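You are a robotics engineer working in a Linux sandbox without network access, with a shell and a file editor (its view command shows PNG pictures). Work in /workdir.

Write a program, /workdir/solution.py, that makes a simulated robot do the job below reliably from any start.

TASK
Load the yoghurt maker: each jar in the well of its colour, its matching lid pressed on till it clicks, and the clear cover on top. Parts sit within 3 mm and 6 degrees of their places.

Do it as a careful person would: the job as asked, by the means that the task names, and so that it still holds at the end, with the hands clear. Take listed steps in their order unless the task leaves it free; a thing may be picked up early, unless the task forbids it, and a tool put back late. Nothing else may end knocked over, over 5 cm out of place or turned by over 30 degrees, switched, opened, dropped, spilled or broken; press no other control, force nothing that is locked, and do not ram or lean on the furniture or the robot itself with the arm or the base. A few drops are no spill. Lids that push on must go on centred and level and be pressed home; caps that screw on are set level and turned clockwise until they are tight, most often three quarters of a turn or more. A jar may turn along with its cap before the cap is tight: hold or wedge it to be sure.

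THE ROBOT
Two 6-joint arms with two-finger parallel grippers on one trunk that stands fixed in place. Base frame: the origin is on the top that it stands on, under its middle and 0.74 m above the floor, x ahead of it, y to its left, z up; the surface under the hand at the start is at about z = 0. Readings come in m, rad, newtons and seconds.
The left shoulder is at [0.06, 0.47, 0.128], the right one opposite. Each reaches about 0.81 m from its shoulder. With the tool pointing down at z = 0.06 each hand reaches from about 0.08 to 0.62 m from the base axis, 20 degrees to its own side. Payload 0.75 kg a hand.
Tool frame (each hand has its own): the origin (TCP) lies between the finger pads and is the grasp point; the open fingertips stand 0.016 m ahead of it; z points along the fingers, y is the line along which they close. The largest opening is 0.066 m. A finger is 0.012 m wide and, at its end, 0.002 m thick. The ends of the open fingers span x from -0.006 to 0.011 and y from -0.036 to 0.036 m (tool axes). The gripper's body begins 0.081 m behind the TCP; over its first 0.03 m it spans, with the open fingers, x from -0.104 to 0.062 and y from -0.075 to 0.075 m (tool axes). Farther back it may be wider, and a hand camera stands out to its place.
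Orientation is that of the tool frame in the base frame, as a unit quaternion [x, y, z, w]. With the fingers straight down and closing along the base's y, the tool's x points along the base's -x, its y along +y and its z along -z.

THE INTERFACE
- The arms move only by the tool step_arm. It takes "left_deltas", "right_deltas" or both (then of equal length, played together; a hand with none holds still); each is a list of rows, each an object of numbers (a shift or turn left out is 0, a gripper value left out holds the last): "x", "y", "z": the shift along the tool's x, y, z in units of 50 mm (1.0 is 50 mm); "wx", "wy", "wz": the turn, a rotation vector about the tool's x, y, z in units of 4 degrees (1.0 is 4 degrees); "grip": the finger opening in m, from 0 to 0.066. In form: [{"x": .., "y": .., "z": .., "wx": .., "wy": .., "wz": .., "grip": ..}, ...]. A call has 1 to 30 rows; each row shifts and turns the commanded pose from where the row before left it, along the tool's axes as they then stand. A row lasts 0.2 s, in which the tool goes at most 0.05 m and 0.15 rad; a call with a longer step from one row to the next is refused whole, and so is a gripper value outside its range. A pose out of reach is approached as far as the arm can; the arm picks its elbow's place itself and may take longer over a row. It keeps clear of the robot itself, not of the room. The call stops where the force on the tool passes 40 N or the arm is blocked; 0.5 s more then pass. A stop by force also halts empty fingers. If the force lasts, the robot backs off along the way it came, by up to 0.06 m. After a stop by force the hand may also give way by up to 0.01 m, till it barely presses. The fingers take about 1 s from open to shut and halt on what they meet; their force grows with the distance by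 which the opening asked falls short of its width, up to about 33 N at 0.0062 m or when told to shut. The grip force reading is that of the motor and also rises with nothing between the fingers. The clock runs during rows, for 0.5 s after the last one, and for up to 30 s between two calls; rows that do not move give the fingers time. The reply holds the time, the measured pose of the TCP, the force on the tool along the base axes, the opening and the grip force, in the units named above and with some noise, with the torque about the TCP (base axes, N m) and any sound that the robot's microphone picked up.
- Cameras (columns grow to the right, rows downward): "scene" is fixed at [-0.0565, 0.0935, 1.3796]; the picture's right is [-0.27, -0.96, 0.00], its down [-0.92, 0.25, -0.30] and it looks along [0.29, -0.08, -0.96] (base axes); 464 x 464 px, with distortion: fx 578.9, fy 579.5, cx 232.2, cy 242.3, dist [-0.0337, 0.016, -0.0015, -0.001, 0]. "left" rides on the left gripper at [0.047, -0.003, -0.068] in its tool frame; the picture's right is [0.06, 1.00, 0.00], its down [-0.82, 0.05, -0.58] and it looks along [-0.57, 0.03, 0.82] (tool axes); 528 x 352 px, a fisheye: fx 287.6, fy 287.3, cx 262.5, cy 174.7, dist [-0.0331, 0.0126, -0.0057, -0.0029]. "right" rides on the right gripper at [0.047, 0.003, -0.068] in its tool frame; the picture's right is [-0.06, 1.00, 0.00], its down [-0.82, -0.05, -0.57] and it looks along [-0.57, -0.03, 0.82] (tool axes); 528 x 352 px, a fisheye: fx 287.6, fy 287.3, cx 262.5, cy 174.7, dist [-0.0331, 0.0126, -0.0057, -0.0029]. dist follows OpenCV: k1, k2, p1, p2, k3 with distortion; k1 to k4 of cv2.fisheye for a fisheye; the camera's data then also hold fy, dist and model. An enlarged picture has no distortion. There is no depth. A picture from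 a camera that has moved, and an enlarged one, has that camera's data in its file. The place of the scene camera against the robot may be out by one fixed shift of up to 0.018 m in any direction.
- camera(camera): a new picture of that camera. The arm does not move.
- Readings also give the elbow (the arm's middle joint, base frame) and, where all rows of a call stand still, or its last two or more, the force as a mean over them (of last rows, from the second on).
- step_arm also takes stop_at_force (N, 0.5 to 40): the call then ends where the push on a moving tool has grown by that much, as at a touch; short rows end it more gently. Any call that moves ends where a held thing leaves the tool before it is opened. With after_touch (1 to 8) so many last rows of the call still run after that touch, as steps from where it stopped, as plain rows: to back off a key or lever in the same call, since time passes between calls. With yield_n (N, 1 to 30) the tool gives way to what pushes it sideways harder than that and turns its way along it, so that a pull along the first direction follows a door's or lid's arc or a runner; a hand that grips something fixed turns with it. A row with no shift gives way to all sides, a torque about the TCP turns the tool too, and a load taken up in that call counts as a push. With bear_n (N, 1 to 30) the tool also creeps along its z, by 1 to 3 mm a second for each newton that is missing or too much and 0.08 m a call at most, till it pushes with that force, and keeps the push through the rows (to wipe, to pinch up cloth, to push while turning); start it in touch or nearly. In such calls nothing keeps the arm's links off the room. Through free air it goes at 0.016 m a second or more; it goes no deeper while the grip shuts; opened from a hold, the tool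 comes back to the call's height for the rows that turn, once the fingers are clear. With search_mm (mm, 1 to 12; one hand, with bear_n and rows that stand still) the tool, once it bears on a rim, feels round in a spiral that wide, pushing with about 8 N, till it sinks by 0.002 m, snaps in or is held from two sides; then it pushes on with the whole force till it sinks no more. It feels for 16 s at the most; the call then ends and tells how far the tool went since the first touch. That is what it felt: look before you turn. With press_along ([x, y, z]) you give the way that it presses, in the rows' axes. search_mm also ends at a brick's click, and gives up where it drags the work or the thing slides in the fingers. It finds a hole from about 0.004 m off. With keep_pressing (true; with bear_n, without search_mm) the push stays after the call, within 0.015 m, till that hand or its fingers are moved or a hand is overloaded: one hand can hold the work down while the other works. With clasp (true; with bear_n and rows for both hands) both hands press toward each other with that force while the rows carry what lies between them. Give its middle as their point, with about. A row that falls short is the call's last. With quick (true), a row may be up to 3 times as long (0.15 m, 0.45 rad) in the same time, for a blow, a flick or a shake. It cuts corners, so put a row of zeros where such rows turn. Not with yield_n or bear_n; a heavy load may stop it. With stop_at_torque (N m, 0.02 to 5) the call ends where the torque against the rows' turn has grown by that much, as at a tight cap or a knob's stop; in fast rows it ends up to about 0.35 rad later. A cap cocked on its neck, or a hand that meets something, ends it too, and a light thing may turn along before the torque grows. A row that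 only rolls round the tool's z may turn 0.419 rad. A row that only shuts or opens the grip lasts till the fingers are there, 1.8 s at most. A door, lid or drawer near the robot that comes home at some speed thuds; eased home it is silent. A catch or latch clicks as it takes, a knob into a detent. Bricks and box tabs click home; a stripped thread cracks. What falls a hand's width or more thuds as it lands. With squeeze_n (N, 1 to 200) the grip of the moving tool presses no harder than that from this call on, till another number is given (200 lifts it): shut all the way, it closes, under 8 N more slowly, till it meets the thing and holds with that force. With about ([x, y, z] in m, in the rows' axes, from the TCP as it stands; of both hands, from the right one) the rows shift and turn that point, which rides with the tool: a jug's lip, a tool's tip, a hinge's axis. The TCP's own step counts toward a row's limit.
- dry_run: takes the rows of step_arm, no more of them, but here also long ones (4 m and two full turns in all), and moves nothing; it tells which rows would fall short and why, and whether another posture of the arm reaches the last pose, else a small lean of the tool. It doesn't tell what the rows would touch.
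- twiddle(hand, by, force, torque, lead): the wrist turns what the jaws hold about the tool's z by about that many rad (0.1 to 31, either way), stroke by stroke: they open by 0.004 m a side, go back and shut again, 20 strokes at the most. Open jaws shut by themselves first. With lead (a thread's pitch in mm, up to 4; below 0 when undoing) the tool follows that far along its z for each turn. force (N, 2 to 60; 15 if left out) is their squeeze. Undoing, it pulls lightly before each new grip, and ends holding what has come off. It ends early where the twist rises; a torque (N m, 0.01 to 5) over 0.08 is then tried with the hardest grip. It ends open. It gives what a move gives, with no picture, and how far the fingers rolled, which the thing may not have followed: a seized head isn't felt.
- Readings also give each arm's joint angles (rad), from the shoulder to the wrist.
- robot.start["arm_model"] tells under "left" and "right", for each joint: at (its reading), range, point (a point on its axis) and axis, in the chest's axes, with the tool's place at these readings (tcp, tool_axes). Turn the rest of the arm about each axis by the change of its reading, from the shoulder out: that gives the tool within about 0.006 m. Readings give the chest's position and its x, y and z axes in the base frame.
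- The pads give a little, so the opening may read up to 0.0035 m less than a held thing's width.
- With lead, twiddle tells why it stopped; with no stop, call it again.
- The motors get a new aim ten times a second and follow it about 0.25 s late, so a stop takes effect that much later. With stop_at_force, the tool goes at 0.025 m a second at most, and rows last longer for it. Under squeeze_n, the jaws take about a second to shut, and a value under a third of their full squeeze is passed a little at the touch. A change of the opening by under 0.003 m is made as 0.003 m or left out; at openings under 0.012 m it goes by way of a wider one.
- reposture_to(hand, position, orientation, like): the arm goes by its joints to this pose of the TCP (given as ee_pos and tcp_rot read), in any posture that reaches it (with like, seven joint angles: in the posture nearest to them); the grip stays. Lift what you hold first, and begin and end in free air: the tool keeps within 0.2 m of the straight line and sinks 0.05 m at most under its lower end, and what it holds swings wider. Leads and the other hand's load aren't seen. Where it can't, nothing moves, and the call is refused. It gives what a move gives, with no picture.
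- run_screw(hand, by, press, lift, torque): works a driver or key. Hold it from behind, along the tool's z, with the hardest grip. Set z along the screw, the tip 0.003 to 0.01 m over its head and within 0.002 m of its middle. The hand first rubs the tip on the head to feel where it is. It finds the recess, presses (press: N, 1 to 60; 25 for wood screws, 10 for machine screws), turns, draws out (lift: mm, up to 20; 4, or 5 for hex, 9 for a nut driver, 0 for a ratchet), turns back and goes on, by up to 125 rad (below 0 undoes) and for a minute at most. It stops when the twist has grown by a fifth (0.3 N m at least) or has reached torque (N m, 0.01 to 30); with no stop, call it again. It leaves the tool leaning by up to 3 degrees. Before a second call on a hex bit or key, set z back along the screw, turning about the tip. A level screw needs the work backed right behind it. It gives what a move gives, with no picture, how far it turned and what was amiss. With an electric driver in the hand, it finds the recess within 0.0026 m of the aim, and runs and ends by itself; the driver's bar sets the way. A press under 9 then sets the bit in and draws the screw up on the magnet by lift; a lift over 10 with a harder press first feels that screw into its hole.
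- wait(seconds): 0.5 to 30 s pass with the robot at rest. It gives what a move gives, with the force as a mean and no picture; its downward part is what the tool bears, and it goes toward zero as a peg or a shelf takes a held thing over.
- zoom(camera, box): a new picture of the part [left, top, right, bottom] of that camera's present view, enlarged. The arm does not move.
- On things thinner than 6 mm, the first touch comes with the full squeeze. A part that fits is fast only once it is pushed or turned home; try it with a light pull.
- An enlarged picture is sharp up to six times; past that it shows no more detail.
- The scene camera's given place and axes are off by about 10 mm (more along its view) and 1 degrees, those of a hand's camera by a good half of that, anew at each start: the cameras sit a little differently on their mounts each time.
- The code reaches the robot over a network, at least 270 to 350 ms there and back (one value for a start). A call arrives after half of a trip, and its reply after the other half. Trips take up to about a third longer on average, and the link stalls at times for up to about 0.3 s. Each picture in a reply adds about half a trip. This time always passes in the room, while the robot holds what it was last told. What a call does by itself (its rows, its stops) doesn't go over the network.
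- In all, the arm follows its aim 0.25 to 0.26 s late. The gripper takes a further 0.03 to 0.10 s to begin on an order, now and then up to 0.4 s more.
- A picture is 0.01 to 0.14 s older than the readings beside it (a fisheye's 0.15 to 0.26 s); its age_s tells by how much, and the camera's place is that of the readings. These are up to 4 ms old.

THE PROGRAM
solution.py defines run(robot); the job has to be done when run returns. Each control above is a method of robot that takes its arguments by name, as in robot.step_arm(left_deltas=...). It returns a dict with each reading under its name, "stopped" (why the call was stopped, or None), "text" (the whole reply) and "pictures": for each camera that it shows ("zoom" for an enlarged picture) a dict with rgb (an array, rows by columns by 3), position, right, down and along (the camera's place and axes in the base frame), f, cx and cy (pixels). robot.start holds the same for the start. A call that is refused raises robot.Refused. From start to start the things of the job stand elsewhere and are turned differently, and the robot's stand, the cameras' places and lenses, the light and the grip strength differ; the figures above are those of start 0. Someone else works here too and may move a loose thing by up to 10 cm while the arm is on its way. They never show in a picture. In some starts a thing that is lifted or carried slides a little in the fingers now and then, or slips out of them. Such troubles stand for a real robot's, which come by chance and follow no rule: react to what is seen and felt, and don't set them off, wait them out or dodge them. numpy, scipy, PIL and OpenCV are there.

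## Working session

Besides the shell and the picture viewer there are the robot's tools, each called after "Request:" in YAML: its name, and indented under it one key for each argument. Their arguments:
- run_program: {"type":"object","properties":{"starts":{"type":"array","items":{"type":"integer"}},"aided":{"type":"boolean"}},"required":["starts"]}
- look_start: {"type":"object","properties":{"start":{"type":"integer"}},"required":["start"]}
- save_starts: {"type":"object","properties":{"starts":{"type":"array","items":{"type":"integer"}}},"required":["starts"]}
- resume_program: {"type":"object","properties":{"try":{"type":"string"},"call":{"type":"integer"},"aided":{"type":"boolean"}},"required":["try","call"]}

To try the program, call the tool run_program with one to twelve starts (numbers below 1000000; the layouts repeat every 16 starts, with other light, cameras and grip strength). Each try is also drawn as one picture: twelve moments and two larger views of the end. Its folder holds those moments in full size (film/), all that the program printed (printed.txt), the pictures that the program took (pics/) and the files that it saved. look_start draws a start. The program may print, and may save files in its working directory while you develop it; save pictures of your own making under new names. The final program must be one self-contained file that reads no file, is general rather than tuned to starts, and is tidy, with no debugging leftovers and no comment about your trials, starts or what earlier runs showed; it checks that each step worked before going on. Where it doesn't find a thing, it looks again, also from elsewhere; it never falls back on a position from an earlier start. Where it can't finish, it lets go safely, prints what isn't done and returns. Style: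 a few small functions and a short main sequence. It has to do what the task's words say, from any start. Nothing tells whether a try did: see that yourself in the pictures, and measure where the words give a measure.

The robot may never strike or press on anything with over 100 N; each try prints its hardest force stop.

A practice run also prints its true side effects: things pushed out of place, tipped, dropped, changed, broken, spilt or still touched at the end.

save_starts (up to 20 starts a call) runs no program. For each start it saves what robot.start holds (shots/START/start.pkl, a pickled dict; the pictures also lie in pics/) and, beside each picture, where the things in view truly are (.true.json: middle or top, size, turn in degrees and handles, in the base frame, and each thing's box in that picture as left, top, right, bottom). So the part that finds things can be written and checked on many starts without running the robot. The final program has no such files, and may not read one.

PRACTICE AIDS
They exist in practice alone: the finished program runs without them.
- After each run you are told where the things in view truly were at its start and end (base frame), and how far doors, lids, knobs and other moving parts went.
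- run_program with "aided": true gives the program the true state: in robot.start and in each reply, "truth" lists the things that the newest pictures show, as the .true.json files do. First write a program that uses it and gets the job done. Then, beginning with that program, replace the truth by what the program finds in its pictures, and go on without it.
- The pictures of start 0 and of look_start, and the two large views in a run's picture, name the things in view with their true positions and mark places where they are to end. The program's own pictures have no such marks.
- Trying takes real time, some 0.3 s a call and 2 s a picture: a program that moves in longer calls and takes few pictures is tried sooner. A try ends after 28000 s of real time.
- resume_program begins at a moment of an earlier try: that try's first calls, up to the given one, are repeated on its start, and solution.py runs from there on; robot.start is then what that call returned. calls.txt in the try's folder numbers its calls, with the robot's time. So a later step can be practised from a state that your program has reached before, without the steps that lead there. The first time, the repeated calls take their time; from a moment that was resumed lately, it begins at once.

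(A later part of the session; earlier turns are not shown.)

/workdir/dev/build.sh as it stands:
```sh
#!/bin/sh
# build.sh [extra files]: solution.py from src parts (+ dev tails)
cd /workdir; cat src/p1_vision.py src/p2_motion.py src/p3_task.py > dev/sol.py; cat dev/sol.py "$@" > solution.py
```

```bash
cd /workdir && cat src/p2_motion.py
```

```text
# ---------------------------------------------------------------- hands

class Trouble(Exception):
    """A step did not go as planned."""


PAD, TIP = np.array([3.5, 0, 10]), np.array([3.5, 0, 16])
TRAVEL_HEIGHT = 112
STICTION = np.array([0.12, 0.75, 0, 0.46, 0.17, 0.17, 0.17])
HAND_POINTS = np.concatenate([
    lattice((-1, 9), (-35, 35), [16]), lattice((-6, 12), (-42, 42), [0]), lattice((-11, 17), (-51, 51), [-20]),
    lattice((-18, 5, 30), (-78, -58, -38, 38, 58, 78), [-38]), lattice((30, 65), (-22, 0, 22), [-60]),
    lattice((-104, -70, -35, 0, 30, 62), (-75, -38, 0, 38, 75), [-81]), lattice((-104, 62), (-75, 0, 75), [-115])])


def heading(pose):
    return bearing(pose[..., :3, 1]) - 90


def pointing(place, yaw, tilt=0):
    """The tool's pose at a place, fingers down, its camera facing yaw, and tilted that way."""
    return shift(*place) @ turn(z=yaw) @ turn(y=180 - tilt)


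def raised(poses, points):
    """The poses, lifted as far as it takes for the points to pass over everything on the table."""
    poses = poses.copy()
    poses[..., 2, 3] += np.maximum(0, TRAVEL_HEIGHT - carry(poses, points)[..., 2].min(-1))
    return poses


def blend(a, b, pace, spin=None):
    """Poses from a to b, at most pace apart, turning by spin about the vertical on the way."""
    spin = wrap(heading(b) - heading(a)) if spin is None else spin
    rest = a[:3, :3].T @ turn(z=-spin)[:3, :3] @ gap(turn(z=spin) @ a, b)[3:]
    way = b[:3, 3] - a[:3, 3]
    count = int(max(norm(way) / pace, (abs(spin) + norm(rest)) / 6)) + 1
    return np.array([nudged(a, s * np.r_[way, 0, 0, spin]) @ turn(*s * rest) for s in np.linspace(0, 1, count + 1)])


def as_row(a, b):
    step = gap(np.eye(4), np.linalg.inv(a) @ b) / (50, 50, 50, 4, 4, 4)
    return dict(zip(("x", "y", "z", "wx", "wy", "wz"), map(float, step)))


def beyond(value, soft, hard):
    """A cost that sets in at soft and is prohibitive past hard."""
    return 50 * np.clip((value - soft) / (hard - soft), 0, 3) ** 2 + 1000 * (value > hard)


def angle_between(a, b):
    return np.degrees(np.arctan2(norm(np.cross(a, b)), (a * b).sum(-1)))


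class Hand:
    """One arm with its gripper and camera."""

    def __init__(self, robot, side):
        self.robot, self.side = robot, side
        self.model, self.chest = robot.start["arm_model"][side], 1000 * np.array(robot.start["chest position"])
        self.shoulder = self.chest + 1000 * np.array(self.model["point"][1])
        self.out = np.sign(self.shoulder[1])
        self.nominal, self.mount = None, Fit(None, -1, 0)
        self.load, self.hold, self.tilt, self.clicked = None, None, 0, False
        self.lag = 0 * STICTION
        self.note(robot.start)

    def note(self, reply):
        self.pose, self.width = tool_pose(reply, self.side), 1000 * reply[self.side + "_grip_width"]
        link, columns = shift(*self.chest), []
        for at, point, axis, angle in zip(*(np.array(self.model[k]) for k in ("at", "point", "axis")), reply[self.side + "_joint angles"]):
            link = link @ shift(*1000 * point) @ turn(*np.degrees(angle - at) * axis)
            spin = link[:3, :3] @ axis
            columns.append(np.r_[np.cross(np.radians(spin), self.pose[:3, 3] - link[:3, 3]), spin])
            link = link @ shift(*-1000 * point)
        self.jacobian = np.transpose(columns)

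    def play(self, rows, **options):
        reply = self.robot.step_arm(**{self.side + "_deltas": rows}, **options)
        self.note(reply)
        self.clicked |= "snap" in str(reply.get("heard"))
        if self.load and not self.has(self.load[0]):
            raise Trouble(f"the {title(self.load)} left the hand")
        return reply

    def has(self, kind):
        return abs(self.width - GRIP_WIDTH[kind]) < 3

    def grip(self, width):
        self.play([{"grip": width / 1000}])

    def joint_step(self, a, b):
        return np.linalg.pinv(self.jacobian) @ gap(a, b)

    def follow(self, poses):
        """Goes through the poses, and keeps count of how far each joint trails its command."""
        rows = [as_row(a, b) for a, b in zip(poses, poses[1:])] + [{}]
        for first in range(0, len(rows), 30):
            if self.play(rows[first:first + 30])["stopped"]:
                self.lag = 0 * STICTION
                raise Trouble(f"the {self.side} arm met something")
        for a, b in zip(poses, poses[1:]):
            self.lag = np.clip(self.lag + self.joint_step(a, b), -STICTION, STICTION)

    def move(self, goal, pace=12):
        """Goes straight to a pose, leading each joint by what it takes to get it going."""
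        need = self.joint_step(self.pose, goal)
        lead = self.jacobian @ np.where(abs(need) > 0.1, np.sign(need) * STICTION - self.lag, 0)
        self.follow([self.pose] + [nudged(pose, lead) for pose in blend(self.pose, goal, pace)[1:]])

    def travel(self, goal):
        """Goes up, across and down to a pose."""
        points = np.r_[HAND_POINTS, hull(self.load[0], self.hold)] if self.load else HAND_POINTS
        for _ in range(2):
            if raised(self.pose, points)[2, 3] > self.pose[2, 3] + 6:
                self.move(raised(self.pose, points), 20)
        spin = wrap(heading(goal) - heading(self.pose))
        ways = [raised(blend(self.pose, raised(goal, points), 35, s), points) for s in (spin, spin - 360 * np.sign(spin))]
        self.follow([self.pose, *min(ways, key=lambda way: self.strain(way).max() + len(way))[1:]])
        if norm(gap(self.pose, goal)) > 8:
            self.move(goal, 25)

    def park(self):
        home = pointing(self.shoulder + (230, -60 * self.out, 110), 0)
        if norm(gap(self.pose, home)) > 30:
            self.travel(home)

    def strain(self, poses):
        """How near these poses bring the arm to the ends of its reach and of its wrist's joints."""
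        wrist = poses[:, :3, 3] - 200 * poses[:, :3, 2] - self.shoulder
        far = norm(wrist)
        slope = np.arcsin(wrist[:, 2] / far) - np.arccos(np.clip((far ** 2 + 300 ** 2 - 306 ** 2) / (600 * far), -1, 1))
        forearm = polar(np.cos(slope), bearing(wrist)) + np.sin(slope)[:, None] * UP
        hinge, pitch = np.cross(forearm, poses[:, :3, 2]), angle_between(forearm, poses[:, :3, 2])
        return (beyond(far, 560, 594) + beyond(-far, -230, -170) + beyond(pitch, 105, 120) + beyond(-pitch, -35, -15)
                + beyond(angle_between(hinge, polar(1, bearing(wrist) + 90)), 60, 110)
                + beyond(angle_between(hinge, poses[:, :3, 1]), 100, 165))

    def picture(self):
        return self.robot.camera(camera=self.side)["pictures"][self.side]

    def calibrate(self, picture):
        """Learns where the camera sits, if the open fingers show better in this picture than before."""
        self.nominal = np.linalg.inv(self.pose) @ camera_pose(picture) if self.nominal is None else self.nominal
        self.mount = max(self.mount, measure_mount(picture, self.nominal, self.width), key=lambda fit: fit.support)

    def view(self, picture):
        return snapshot(picture, self.nominal, self.mount.pose, self.width)

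    def look(self):
        view = self.view(self.picture())
        self.pose = view.tool
        return view


# ---------------------------------------------------------------- planning

GRIP_WIDTH = dict(jar=49.5, lid=51, cover=27.5)
GRIP_HEIGHT = dict(jar=50, lid=10.5, cover=69)
TILTS = np.arange(-90, 91, 5)
SEAT_TILTS = dict(jar=(15, 10, 20), lid=(10, 15), cover=(0, 5, -5, 10, 15))
Move = namedtuple("Move", "hand tilt roll target target_roll final")


def title(key):
    return " ".join(filter(None, key[::-1]))


def grasp(kind, tilt):
    """The tool's pose in the frame of a part that it holds with that tilt."""
    height = GRIP_HEIGHT[kind] - (abs(tilt) / 10 if kind == "jar" else 0)
    return pointing(height * UP, 0, tilt) @ shift(*-PAD)


def squared(pose):
    """The pose of a round thing, rolled about its axis so that its y axis is level."""
    slant = lean(pose)
    return shift(*pose[:3, 3]) @ turn(z=bearing(pose[:3, 2]) if slant > 1 else 0) @ turn(y=slant)


def clearance(points, scene, hands):
    """The distance of points from the nearest thing in the scene, or of the robot's stand."""
    columns = [(shift(), Body(55, 900))] + [(shift(*hand.shoulder[:2]), Body(80, 190)) for hand in hands]
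    least = np.full(points.shape[:-1], 999.0)
    for pose, body in columns + [(pose, BODY[key[0]]) for key, pose in scene.items() if key[0] in BODY]:
        p = carry(np.linalg.inv(pose), points)
        out, over = norm(p[..., :2]) - body.radius, abs(p[..., 2] - body.height / 2) - body.height / 2
        least = np.minimum(least, np.where(np.minimum(out, over) > 0, np.hypot(out, over), np.maximum(out, over)))
    if LEAFLET in scene:
        x, y, z = np.moveaxis(carry(np.linalg.inv(scene[LEAFLET]), points), -1, 0)
        least = np.minimum(least, np.maximum(np.maximum(0.45 * z - 0.89 * x, abs(y) - 215), z - 270))
    return least


def grasp_costs(hands, kind, pose, others, tilts=TILTS, facing=None):
    """For each hand and tilt, the cost of holding a part at a pose, and the best roll about its axis."""
    rolls = np.arange(0, 360, 15)
    grasps = np.array([grasp(kind, tilt) for tilt in TILTS])
    tools = np.array([pose @ turn(z=roll) for roll in rolls])[None] @ grasps[:, None]
    worth = (tools[..., 2, 2] < -0.4) & (abs(tools[..., 2, 1]) < 0.55) & np.isin(TILTS, tilts)[:, None]
    tools = tools[worth]
    stages = [tools @ shift(z=-back) for back in (0, 35, 90)]
    points = np.concatenate([carry(stage, HAND_POINTS) for stage in stages], 1)
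    cost = beyond(-clearance(points, others, hands).min(1), -35, -6) + beyond(-points[:, 12:len(HAND_POINTS), 2].min(1), -35, -20)
    cost += (angle_between(tools[:, :3, 2], -UP) / 8) ** 2 + (tools[:, 2, 1] * 12) ** 2
    cost += (25 * np.exp(-((TILTS + 15) / 18) ** 4)[:, None] * (kind != "cover") + 0 * worth)[worth]
    if facing is not None:
        cost += (wrap(heading(tools) - facing) / 25) ** 2
    load = carry(np.linalg.inv(tools), hull(kind, pose))
    lifted = raised(tools, np.concatenate([HAND_POINTS + 0 * load[:, :1], load], 1))
    table = np.full((len(hands),) + worth.shape, 9999.0)
    for row, hand in zip(table, hands):
        row[worth] = cost + np.max([hand.strain(p) for p in (tools, lifted, raised(stages[2], HAND_POINTS))], 0)
    return table.min(2), rolls[table.argmin(2)]


def free_spots(hands, others, count=14):
    """Level places with room around them, those that both hands reach first."""
    places = lattice(np.arange(90, 500, 15), np.arange(-360, 420, 15), [20.0])
    room = np.minimum(clearance(places, others, hands), 110)
    if BOARD in others:
        edge = abs(carry(np.linalg.inv(others[BOARD]), places)[:, :2]).max(1) - 125
        room = np.minimum(room, 2 * abs(edge) - 30)
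    score = room - 0.5 * np.maximum(0, np.max([norm(places - hand.shoulder) for hand in hands], 0) - 560)
    spots = []
    for i in np.argsort(-score):
        if room[i] > 55 and len(spots) < count and all(norm(places[i] - spot) > 55 for spot in spots):
            spots.append(places[i])
    return [shift(*spot[:2]) for spot in spots], [room[(places == spot).all(1)][0] for spot in spots]


def seat(maker, key):
    """The pose in which a part is to end."""
    kind, colour = key
    if kind == "cover":
        return maker @ shift(z=DECK)
    return well(maker, colour, WELL_FLOOR if kind == "jar" else LID_SEAT)


def plan(hands, scene, key):
    """The next move of a part: to its seat, or else to a spot from where it gets there."""
    if key not in scene or MAKER not in scene:
        raise Trouble(f"the {title(key if MAKER in scene else MAKER)} is nowhere to be seen")
    kind, others = key[0], {k: pose for k, pose in scene.items() if k != key}
    goal = squared(seat(scene[MAKER], key))
    inward = None if kind == "cover" else bearing(scene[MAKER][:3, 3] - goal[:3, 3])
    below = [MAKER] + [part for part in PARTS if key[1] in (None, part[1])]
    loose = {k: pose for k, pose in others.items() if k not in below}
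    here, rolls = grasp_costs(hands, kind, squared(scene[key]), loose if in_maker(scene[key][:3, 3], scene) else others)
    there, goal_rolls = grasp_costs(hands, kind, goal, loose, SEAT_TILTS[kind], inward)
    there += ((TILTS - SEAT_TILTS[kind][0]) / 2) ** 2
    options = [(here + there, goal, goal_rolls, True)]
    if kind != "cover" and (here + there).min() > 100:
        spots, rooms = free_spots(hands, others)
        tilts = TILTS[(here.min(0) < 1000) | (abs(TILTS) <= 15)]
        for spot, room in zip(spots, rooms):
            costs, spot_rolls = grasp_costs(hands, kind, spot, others, tilts)
            options.append((here + costs + min((costs + there).min(), 400) + 100 + beyond(-room, -100, -50), spot, spot_rolls, False))
    if kind == "jar" and min(option[0].min() for option in options) > 1000:
        spot = max(zip(rooms, spots), key=lambda pair: pair[0])[1]
        for yaw in range(0, 360, 45):
            lying = spot @ shift(z=25) @ turn(z=yaw) @ turn(y=90) @ shift(z=-36)
            costs, spot_rolls = grasp_costs(hands, kind, lying, others)
            standing = grasp_costs(hands, kind, spot, others)[0]
            options.append((here + costs + (costs + standing).min() / 2 + 200, lying, spot_rolls, False))
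    costs, target, target_rolls, final = min(options, key=lambda option: option[0].min())
    h, t = np.unravel_index(costs.argmin(), costs.shape)
    plan.cost = costs.min(), here[h, t]
    if costs.min() > 1000:
        raise Trouble(f"no safe way to take the {title(key)}")
    return Move(hands[h], TILTS[t], rolls[h, t], target, target_rolls[h, t], final)


def plan_aside(hands, scene, hand):
    """A move that takes the part in the hand to the best free spot."""
    at = hands.index(hand), list(TILTS).index(hand.tilt)
    others = {k: pose for k, pose in scene.items() if k != hand.load}
    options = []
    for spot, room in zip(*free_spots(hands, others)):
        costs, rolls = grasp_costs(hands, hand.load[0], spot, others, [hand.tilt])
        options.append((costs[at] + beyond(-room, -100, -50), Move(hand, hand.tilt, 0, spot, rolls[at], False)))
    return min(options, key=lambda option: option[0])[1]
```

```bash
cd /workdir && cat src/p3_task.py; cat dev/dbg.py
```

```text
# ---------------------------------------------------------------- looking around

STATIONS = ([(380, 250, 0, 15), (310, 250, 0, 10), (210, 250, 0, 5), (100, 250, 0, 0)],
            [(200, 400, -40, 0), (330, 400, -40, 10), (330, 130, 20, 10), (170, 140, 20, 0)])


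def survey(hands, wanted, scene, thorough):
    """Looks over the table, from more places if need be, and enters what it finds in the scene."""
    shots = []
    for stations in STATIONS:
        for hand in hands:
            for x, y, yaw, tilt in stations:
                hand.travel(pointing((x, y * hand.out, 300), yaw * hand.out, tilt))
                shots.append((hand, hand.picture()))
                hand.calibrate(shots[-1][1])
            hand.park()
        views = [hand.view(picture) for hand, picture in shots]
        found = reconcile(views, sightings(views, wanted, thorough))
        if not thorough and all(key in found for key in wanted):
            break
    for key in set(wanted) - {MAKER}:
        scene.pop(key, None)
    for key, pose in found.items():
        scene[key] = pose if key[0] == "jar" and lean(pose) > 20 else onto(pose, shift(*pose[:3, 3]))


def onto(pose, target):
    """The pose, brought to the target's place and axis without a roll about that axis."""
    return nudged(pose, np.r_[target[:3, 3] - pose[:3, 3], swing(pose[:3, 2], target[:3, 2])])


def sight(view, key, guess, span, slack):
    """The pose of a thing that should be near the guess."""
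    fit = track(view, OUTLINE[key], guess, span, slack)
    support, quality = dict(jar=(0.35, 0), maker=(0.5, 0.05)).get(key[0], (0.45, 0.1))
    if fit.support < support or fit.quality < quality:
        fit = search(view, key, lambda places: norm(places - guess[:3, 3]) < 130)
        if fit.quality < SURE[key[0]]:
            raise Trouble(f"the {title(key)} is not where it was")
    return fit.pose


# ---------------------------------------------------------------- taking and setting down

def take(move, scene, key):
    """Closes in on a part, looking at each stage, and grips it. False if it lies otherwise than planned."""
    hand, grip = move.hand, grasp(key[0], move.tilt)
    planned = squared(scene[key]) @ turn(z=move.roll)
    hand.travel(planned @ grip @ shift(25, 0, -90))
    pose = onto(planned, sight(hand.look(), key, planned, 30, (15, 15)))
    if norm(middle(key[0], pose) - middle(key[0], planned)) > 30 or norm(gap(pose, planned)[3:]) > 13:
        scene[key] = pose
        return False
    for back in (45, 18, 0):
        for _ in range(3):
            hand.move(pose @ grip @ shift(z=-back))
            last, pose = pose, onto(pose, sight(hand.look(), key, pose, 9, (5, 2)))
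            if norm(gap(last, pose)[:3]) > 15:
                scene[key] = pose
                hand.move(hand.pose @ shift(z=back - 80))
                return False
            off = (np.linalg.inv(hand.pose) @ pose @ grip)[:3, 3] - back * UP
            if norm(off * (1, 1, 0.8)) < 2.5 + back / 12:
                break
    hand.hold = np.linalg.inv(hand.pose) @ pose
    hand.grip(0)
    if not hand.has(key[0]):
        raise Trouble(f"the {title(key)} is not in the grip")
    hand.load, hand.tilt, hand.clicked = key, move.tilt, False
    see_load(hand, afresh=True)
    return True


def see_load(hand, afresh=False):
    """Looks, measures how the part sits in the fingers if it has slid, and blanks it out of the view."""
    view, outline = hand.look(), OUTLINE[hand.load]
    held = hand.pose @ hand.hold
    known = 0 if afresh else view.fit(outline, held, (0.1, 0.1), (2,)).support
    fit = track(view, outline, held, 9, (4, 6))
    if fit.support > max(0.5, known + 0.08):
        hand.hold = np.linalg.inv(hand.pose) @ onto(held, fit.pose)
    hide_part(view, hand.load[0], hand.pose @ hand.hold)
    return view


def hide_part(view, kind, pose):
    view.hide(hull("knob", pose @ shift(z=60), 1) if kind == "cover" else hull(kind, pose, 1))


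def steer(hand, target):
    """The tool pose that brings the part in the hand to a target."""
    return onto(hand.pose @ hand.hold, target) @ np.linalg.inv(hand.hold)


def bring(move):
    """Carries the part in the hand to above its target."""
    hand = move.hand
    tool = move.target @ turn(z=move.target_roll) @ np.linalg.inv(hand.hold)
    hand.travel(raised(tool, np.r_[HAND_POINTS, hull(hand.load[0], hand.hold)]))


def bear(hand, force, seconds):
    """Sinks straight down till it presses with that force."""
    hand.play([{}] * int(seconds * 5), bear_n=force, press_along=[float(v) for v in -hand.pose[2, :3]])


def let_go(hand):
    hand.load = None
    hand.grip(min(OPEN, hand.width + 13))
    hand.move(hand.pose @ shift(z=-50))
    hand.grip(OPEN)


def set_down(move, scene):
    hand = move.hand
    bring(move)
    see_load(hand)
    hand.move(shift(z=20) @ steer(hand, move.target), 20)
    bear(hand, 3, 2.6)
    scene[hand.load] = hand.pose @ hand.hold
    let_go(hand)


# ---------------------------------------------------------------- seating

ENTRY = dict(jar=26, lid=9, cover=8)
HOME = dict(jar=12, lid=9, cover=2.2)


def see_maker(view, scene, key):
    """Measures where the maker stands while a part is brought to it."""
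    if key == COVER:
        maker, support, _ = track(view, LOADED_MAKER, scene[MAKER], 36, (10, 4))
        if support < 0.28:
            raise Trouble("the maker is not where it was")
    else:
        maker = sight(view, MAKER, scene[MAKER], 36, (10, 4))
    for other in PARTS[:PARTS.index(key)]:
        hide_part(view, other[0], seat(maker, other))
    return view.fit(OUTLINE[MAKER], maker, (5, 3), (4, 3, 2)).pose


def over_seat(hand, scene):
    """Looks, and tells the pose of the part in the hand relative to its seat."""
    scene[MAKER] = see_maker(see_load(hand), scene, hand.load)
    return np.linalg.inv(seat(scene[MAKER], hand.load)) @ hand.pose @ hand.hold


def lower(hand, scene, height, pace):
    """Brings the part level to a height over its seat; the maker's axis shows the true vertical."""
    step = gap(hand.pose, steer(hand, seat(scene[MAKER], hand.load) @ shift(z=height)))
    step[:3] = turn(*swing(scene[MAKER][:3, 2], UP))[:3, :3] @ step[:3]
    goal = nudged(hand.pose, step)
    hand.move(goal, pace)
    return goal


def line_up(hand, scene, height):
    """Lowers the part in stages, looking at it and its seat, till it is centred and level at a height."""
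    for look in range(12):
        place = over_seat(hand, scene)
        above, aside = max(0, place[2, 3] - height), norm(place[:2, 3])
        if aside < 1.1 + look / 8 and lean(place) < 1.5 + look / 8 and above < 3:
            return
        lower(hand, scene, height + (above if aside > 8 else max(0, above - 15) / 3), 12)
    raise Trouble(f"the {title(hand.load)} does not line up")


def enter(hand, scene):
    """Starts the part into its seat with a light push; if it catches on the rim, lifts it and aims anew."""
    kind = hand.load[0]
    for _ in range(5):
        line_up(hand, scene, ENTRY[kind] + 4.5)
        goal = lower(hand, scene, ENTRY[kind] - 8, 3)
        place = over_seat(hand, scene)
        if hand.clicked or place[2, 3] < ENTRY[kind] - 4 or kind == "lid" and norm(place[:2, 3]) < 1.5 and lean(place) < 3:
            return
        hand.move(shift(*gap(goal, hand.pose)[:3] + 3 * UP) @ hand.pose)
    raise Trouble(f"the {title(hand.load)} does not go in")


def settle(hand, scene):
    """Lowers a jar or the cover till its seat bears it."""
    for force in (4, 5, 6, 7):
        lower(hand, scene, 2, 4)
        bear(hand, force, 1.4)
        if over_seat(hand, scene)[2, 3] < HOME[hand.load[0]]:
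            return
    raise Trouble(f"the {title(hand.load)} does not go home")


def press(hand, force):
    """Pushes straight down till the force has grown by that much, and eases off."""
    start, rows = hand.pose, int(0.8 * force)
    reply = hand.play([as_row(start, shift(z=-4) @ start)] * rows, stop_at_force=force)
    if not reply["stopped"]:
        hand.move(shift(z=hand.pose[2, 3] - start[2, 3] + 4 * rows) @ hand.pose)


def press_with_fingertips(hand, lid, force):
    """Presses on the middle of a lid that lies on its jar."""
    hand.grip(0)
    for height in (30, 4):
        hand.move(pointing(lid[:3, 3] + (BODY["lid"].height + height) * UP, heading(hand.pose), hand.tilt) @ shift(*-TIP))
    press(hand, force)
    let_go(hand)


def is_seated(hand, scene, key):
    """Looks whether a part that was let go has stayed in its seat."""
    view = hand.look()
    fit = track(view, OUTLINE[key], seat(scene[MAKER], key), 12, (5, 2))
    if fit.support < 0.2:
        raise Trouble(f"the {title(key)} does not show at its seat")
    hide_part(view, key[0], fit.pose)
    scene[MAKER], scene[key] = see_maker(view, scene, key), fit.pose
    place = np.linalg.inv(seat(scene[MAKER], key)) @ fit.pose
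    return fit.support < 0.5 or norm(place[:2, 3]) < 10 and place[2, 3] < HOME[key[0]] + 1


def snap_on(hand, scene):
    """Presses the lid in the hand till it clicks: first in the grip, then harder with the fingertips."""
    key, hand.load = hand.load, None
    scene[key] = seat(scene[MAKER], key)
    if not hand.clicked:
        press(hand, 20)
    let_go(hand)
    for force in (25, 33):
        if not hand.clicked and is_seated(hand, scene, key):
            press_with_fingertips(hand, scene[key], force)
    return hand.clicked


def seat_part(move, scene):
    """Puts the part in the hand into its seat, lets go, and tells whether it sits."""
    hand, key = move.hand, move.hand.load
    bring(move)
    enter(hand, scene)
    if key[0] == "lid":
        return snap_on(hand, scene)
    settle(hand, scene)
    let_go(hand)
    return is_seated(hand, scene, key)


# ---------------------------------------------------------------- the job

def install(hands, scene, key):
    """Gets a part into its seat, by way of free spots where it has to be stood up or handed over."""
    for _ in range(8):
        move = plan(hands, scene, key)
        hands[1 - hands.index(move.hand)].park()
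        if not take(move, scene, key):
            continue
        if not move.final:
            set_down(move, scene)
        elif seat_part(move, scene):
            return
    raise Trouble(f"the {title(key)} does not get into its seat")


def empty_hands(hands, scene):
    """Leaves the hands open and clear, with what they still hold set down on a free spot."""
    for hand in hands:
        if hand.load and hand.has(hand.load[0]):
            set_down(plan_aside(hands, scene, hand), scene)
        elif hand.width < OPEN - 3 or hand.pose[2, 3] < 200:
            let_go(hand)
        hand.park()


def run(robot):
    hands, scene = [Hand(robot, side) for side in ("left", "right")], {}
    todo, setbacks = list(PARTS), 0
    while todo and setbacks < 5:
        try:
            empty_hands(hands, scene)
            survey(hands, todo + [MAKER, BOARD, LEAFLET], scene, thorough=setbacks > 1)
            while todo:
                install(hands, scene, todo[0])
                todo, setbacks = todo[1:], 0
        except (Trouble, robot.Refused) as trouble:
            print("Setback:", trouble)
            setbacks += 1
    for _ in range(2):
        with suppress(Trouble, robot.Refused):
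            empty_hands(hands, scene)
    print("Not done: " + ", ".join(map(title, todo)) if todo else "The yoghurt maker is loaded.")


# ======== dev tail
import sys, pickle, traceback, time
np.set_printoptions(precision=1,suppress=True,linewidth=200)
NAMES={('jar','blue'):'blueberry yoghurt jar',('jar','red'):'cherry yoghurt jar',('jar','green'):'apple yoghurt jar',('jar','yellow'):'lemon yoghurt jar',('maker',None):'yoghurt maker',('cover',None):'clear cover',('board',None):'yoghurt board',('leaflet',None):'yoghurt leaflet'}|{('lid',c):c+' jar lid' for c in COLOURS}
class Logger:
    def __init__(s,robot):
        s.r=robot; s.start=robot.start; s.Refused=robot.Refused; s.log=[('start',{},robot.start)]; s.last=dict(robot.start); s.T={}; s.notes=[]; s.lines=[]
    def __getattr__(s,n):
        f=getattr(s.r,n)
        def g(**k):
            r=f(**k); s.log.append((n,k,r)); s.last.update(r)
            for t in r.get('truth',[]): s.T[t['name']]=t
            if r.get('stopped') or r.get('heard'): say('   !',n,str(r.get('stopped'))[:110],r.get('heard'))
            return r
        return g
def say(*a): LG.lines.append('[%d] '%(len(LG.log)-1)+' '.join(map(str,a)))
def tc(key):
    t=LG.T.get(NAMES[key]); return (1000*np.array(t['centre']),t['tilt']) if t else (np.full(3,np.nan),np.nan)
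def seat_err(key):
    m=LG.T.get(NAMES[MAKER])
    if not m: return ''
    M=shift(*1000*np.array(m['centre'][:2]))@turn(z=m['yaw']); c,t=tc(key)
    return '%s t%s'%(c-middle(key[0],seat(M,key)),t)
def wrapf(name,after=None,before=None):
    f=globals()[name]
    def g(*a,**k):
        if before: before(*a,**k)
        r=f(*a,**k)
        if after: after(r,*a,**k)
        return r
    globals()[name]=g
def note(kind,view,key,fit): LG.notes.append((len(LG.log)-1,kind,key,fit,view.eye,view.tool))
wrapf('plan',lambda m,h,s,key:say('PLAN',title(key),m.hand.side,'tilt',m.tilt,'roll',m.roll,'to',m.target[:3,3],'final' if m.final else '','cost',np.array(plan.cost)))
def okey(o): return [k for k in OUTLINE if OUTLINE[k] is o or k==MAKER and o is LOADED_MAKER][0]
wrapf('track',lambda f,v,o,g,*a:(note('track',v,okey(o),f),say('  track',title(okey(o)),'s%d q%d'%(100*f.support,100*f.quality),gap(g,onto(g,f.pose)))))
wrapf('see_maker',lambda r,v,s,k:note('maker',v,MAKER,Fit(r,0,0)))
wrapf('take',lambda r,m,s,key:say(' took',r,'w %.1f'%m.hand.width,gap(np.linalg.inv(grasp(key[0],m.tilt)),m.hand.hold) if r else ''))
wrapf('survey',lambda r,h,w,s,**k:(LG.notes.append((len(LG.log)-1,'scene',dict(s),[(x.nominal,x.mount) for x in h])),say('SURVEY missing',[k for k in w if k not in s],[(gap(x.nominal,x.mount.pose)[:3],round(x.mount.support,2)) for x in h])))
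wrapf('over_seat',lambda r,h,s:(LG.notes.append((len(LG.log)-1,'over',h.load,Fit(h.pose@h.hold,0,0),h.pose@h.mount.pose,h.pose)),say('   off',s[MAKER][:3,:3]@r[:3,3] if 0 else turn(z=bearing(s[MAKER][:3,0]))[:3,:3]@r[:3,3],'t%.1f'%lean(r),'true',seat_err(h.load),'Fz',LG.last[h.side+'_force'][2])))
wrapf('enter',lambda r,h,s:say(' entered'))
wrapf('press',lambda r,h,f:say(' press',f,h.clicked,'F',LG.last[h.side+'_force']))
_z=[0]
wrapf('bear',lambda r,h,*a,**k:say(' bear',a,k,'moved',h.pose[:3,3]-_z[0],'F',LG.last[h.side+'_force']),lambda h,*a,**k:_z.__setitem__(0,h.pose[:3,3]))
wrapf('is_seated',lambda r,h,s,k:say(' SEATED',r,title(k),turn(z=bearing(s[MAKER][:3,0]))[:3,:3]@(np.linalg.inv(seat(s[MAKER],k))@s[k])[:3,3],'t%.1f'%lean(np.linalg.inv(s[MAKER])@s[k]),'true',seat_err(k)))
_k=[0]
wrapf('set_down',lambda r,m,s:say(' set down',middle(_k[0][0],s[_k[0]]),tc(_k[0])),lambda m,s:_k.__setitem__(0,m.hand.load))
_h=[0]
wrapf('see_load',lambda r,h,**k:None if _h[0] is h.hold or k else say('  HOLD',gap(_h[0],h.hold)),lambda h,**k:_h.__setitem__(0,h.hold))
_print=print
def print(*a): _print(*a); say('PRINT',*a)
_run=run
def run(robot):
    global LG
    LG=Logger(robot)
    try: (globals().get('experiment') or _run)(LG)
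    except Exception: say(traceback.format_exc()); _print(traceback.format_exc()[-120:])
    finally:
        pickle.dump(LG.log,open('log.pkl','wb')); pickle.dump([tuple(tuple(x) if isinstance(x,Fit) else x for x in n) if n[1]!='scene' else (n[0],n[1],n[2],[(a,tuple(b)) for a,b in n[3]]) for n in LG.notes],open('notes.pkl','wb')); open('trace.txt','w').write('\n'.join(LG.lines)+'\n')
```

```bash
cd /workdir && dev/build.sh dev/dbg.py && python -c "import ast;ast.parse(open('solution.py').read())" && tail -5 solution.py | cut -c1-150; ls runs | tail -5; cat dev/st.py; cat dev/moves.py
```

```text
    LG=Logger(robot)
    try: (globals().get('experiment') or _run)(LG)
    except Exception: say(traceback.format_exc()); _print(traceback.format_exc()[-120:])
    finally:
        pickle.dump(LG.log,open('log.pkl','wb')); pickle.dump([tuple(tuple(x) if isinstance(x,Fit) else x for x in n) if n[1]!='scene' else (n[0],n[1]
016_start79
017_start78
018_start64
018_start70
018_start79
"""per-placement stats from traces"""
import sys,glob,os,re,numpy as np
from collections import defaultdict
np.set_printoptions(precision=1,suppress=True,linewidth=200)
D=defaultdict(list); V=lambda s:np.array(s.split(),float); P=[]
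for run in sorted(os.path.basename(r) for a in sys.argv[1:] if a[0]!='-' for r in glob.glob(f'/workdir/runs/{a}*')):
    cur=None
    for l in open(f'/workdir/runs/{run}/trace.txt'):
        m=re.match(r'\[(\d+)\] PLAN (?:\w+ )?(jar|lid|cover) (\w+) tilt (-?\d+)',l)
        if m: cur=dict(run=run,i=int(m[1]),kind=m[2],side=m[3],tilt=int(m[4]),looks=[],press=[],ent=None,take=0); P.append(cur)
        if not cur: continue
        if ' track ' in l and not cur['looks']: cur['take']+=1
        m=re.search(r'off \[(.*?)\] t([\d.]+) true \[(.*?)\] t(\d+) Fz (\S+)',l)
        if m: cur['looks'].append(np.r_[V(m[1]),float(m[2]),V(m[3]),float(m[4]),float(m[5])])
        if 'entered' in l: cur['ent']=len(cur['looks'])
        m=re.search(r' press (\d+) (\w+)',l)
        if m: cur['press'].append(m[1]+m[2][0])
        m=re.search(r'SEATED .*?\[(.*?)\] t([\d.]+) true \[(.*?)\] t(\d+)',l)
        if m: cur['seated']=np.r_[V(m[1]),float(m[2]),V(m[3]),float(m[4])]
for k in ('jar','lid','cover'):
    Q=[p for p in P if p['kind']==k and p['ent']]; n=np.array([p['ent'] for p in Q])
    E=np.array([(lambda x:np.r_[x[:3]-x[4:7],x[3]-x[7]])(p['looks'][p['ent']-2]) for p in Q]); A=np.array([p['looks'][p['ent']-1] for p in Q]); S=np.array([p['seated'] for p in Q if 'seated' in p])
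    print(k,len(Q),'looks',np.percentile(n,[50,90,100]),[(p['run'][4:],p['i'],p['ent']) for p in Q if p['ent']>11])
    print('  err before entry sd',E.std(0),'max',abs(E).max(0),'| at entry: true z max %d lean max %d, est z %s'%(A[:,6].max(),A[:,7].max(),np.percentile(A[:,2],[0,50,100])))
    print('  seated est max',abs(S[:,:4]).max(0),'true max',abs(S[:,4:]).max(0))
from collections import Counter
print(Counter(' '.join(p['press']) for p in P if p['kind']=='lid' and p['ent']))
if '-v' in sys.argv:
    for p in P:
        if p['kind']=='lid' and p['ent'] and (p['looks'][p['ent']-1][7]>3 or p['looks'][p['ent']-1][6]>4 or len(p['press'])>1): print(p['run'],p['i'],p['side'],p['tilt'],p['press'],p['looks'][p['ent']-1])
"""truth jumps of parts not explained by being carried + context of setbacks"""
import sys,pickle,glob,os,re,numpy as np
for run in sorted(os.path.basename(r) for a in sys.argv[1:] for r in glob.glob(f'/workdir/runs/{a}*')):
    L=[l.rstrip() for l in open(f'/workdir/runs/{run}/trace.txt') if l[0]=='[']
    log=None
    for j,l in enumerate(L):
        if 'Setback' in l:
            log=log or pickle.load(open(f'/workdir/runs/{run}/log.pkl','rb'))
            print('==',run); print('\n'.join(x[:130] for x in L[j-3:j+1]))
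            i=int(l[1:l.index(']')]); T={}
            for k,(n,a,r) in enumerate(log[:i+26]):
                for t in [t for t in r.get('truth',[]) if 'tilt' in t]:
                    c=np.array(t['centre'])*1000
                    if k>i-10 and t['name'] in T and (np.linalg.norm(c-T[t['name']][0])>6 or abs(t['tilt']-T[t['name']][1])>8): print('   ',k,n,t['name'],T[t['name']],'->',c,t['tilt'])
                    T[t['name']]=c,t['tilt'],k
```

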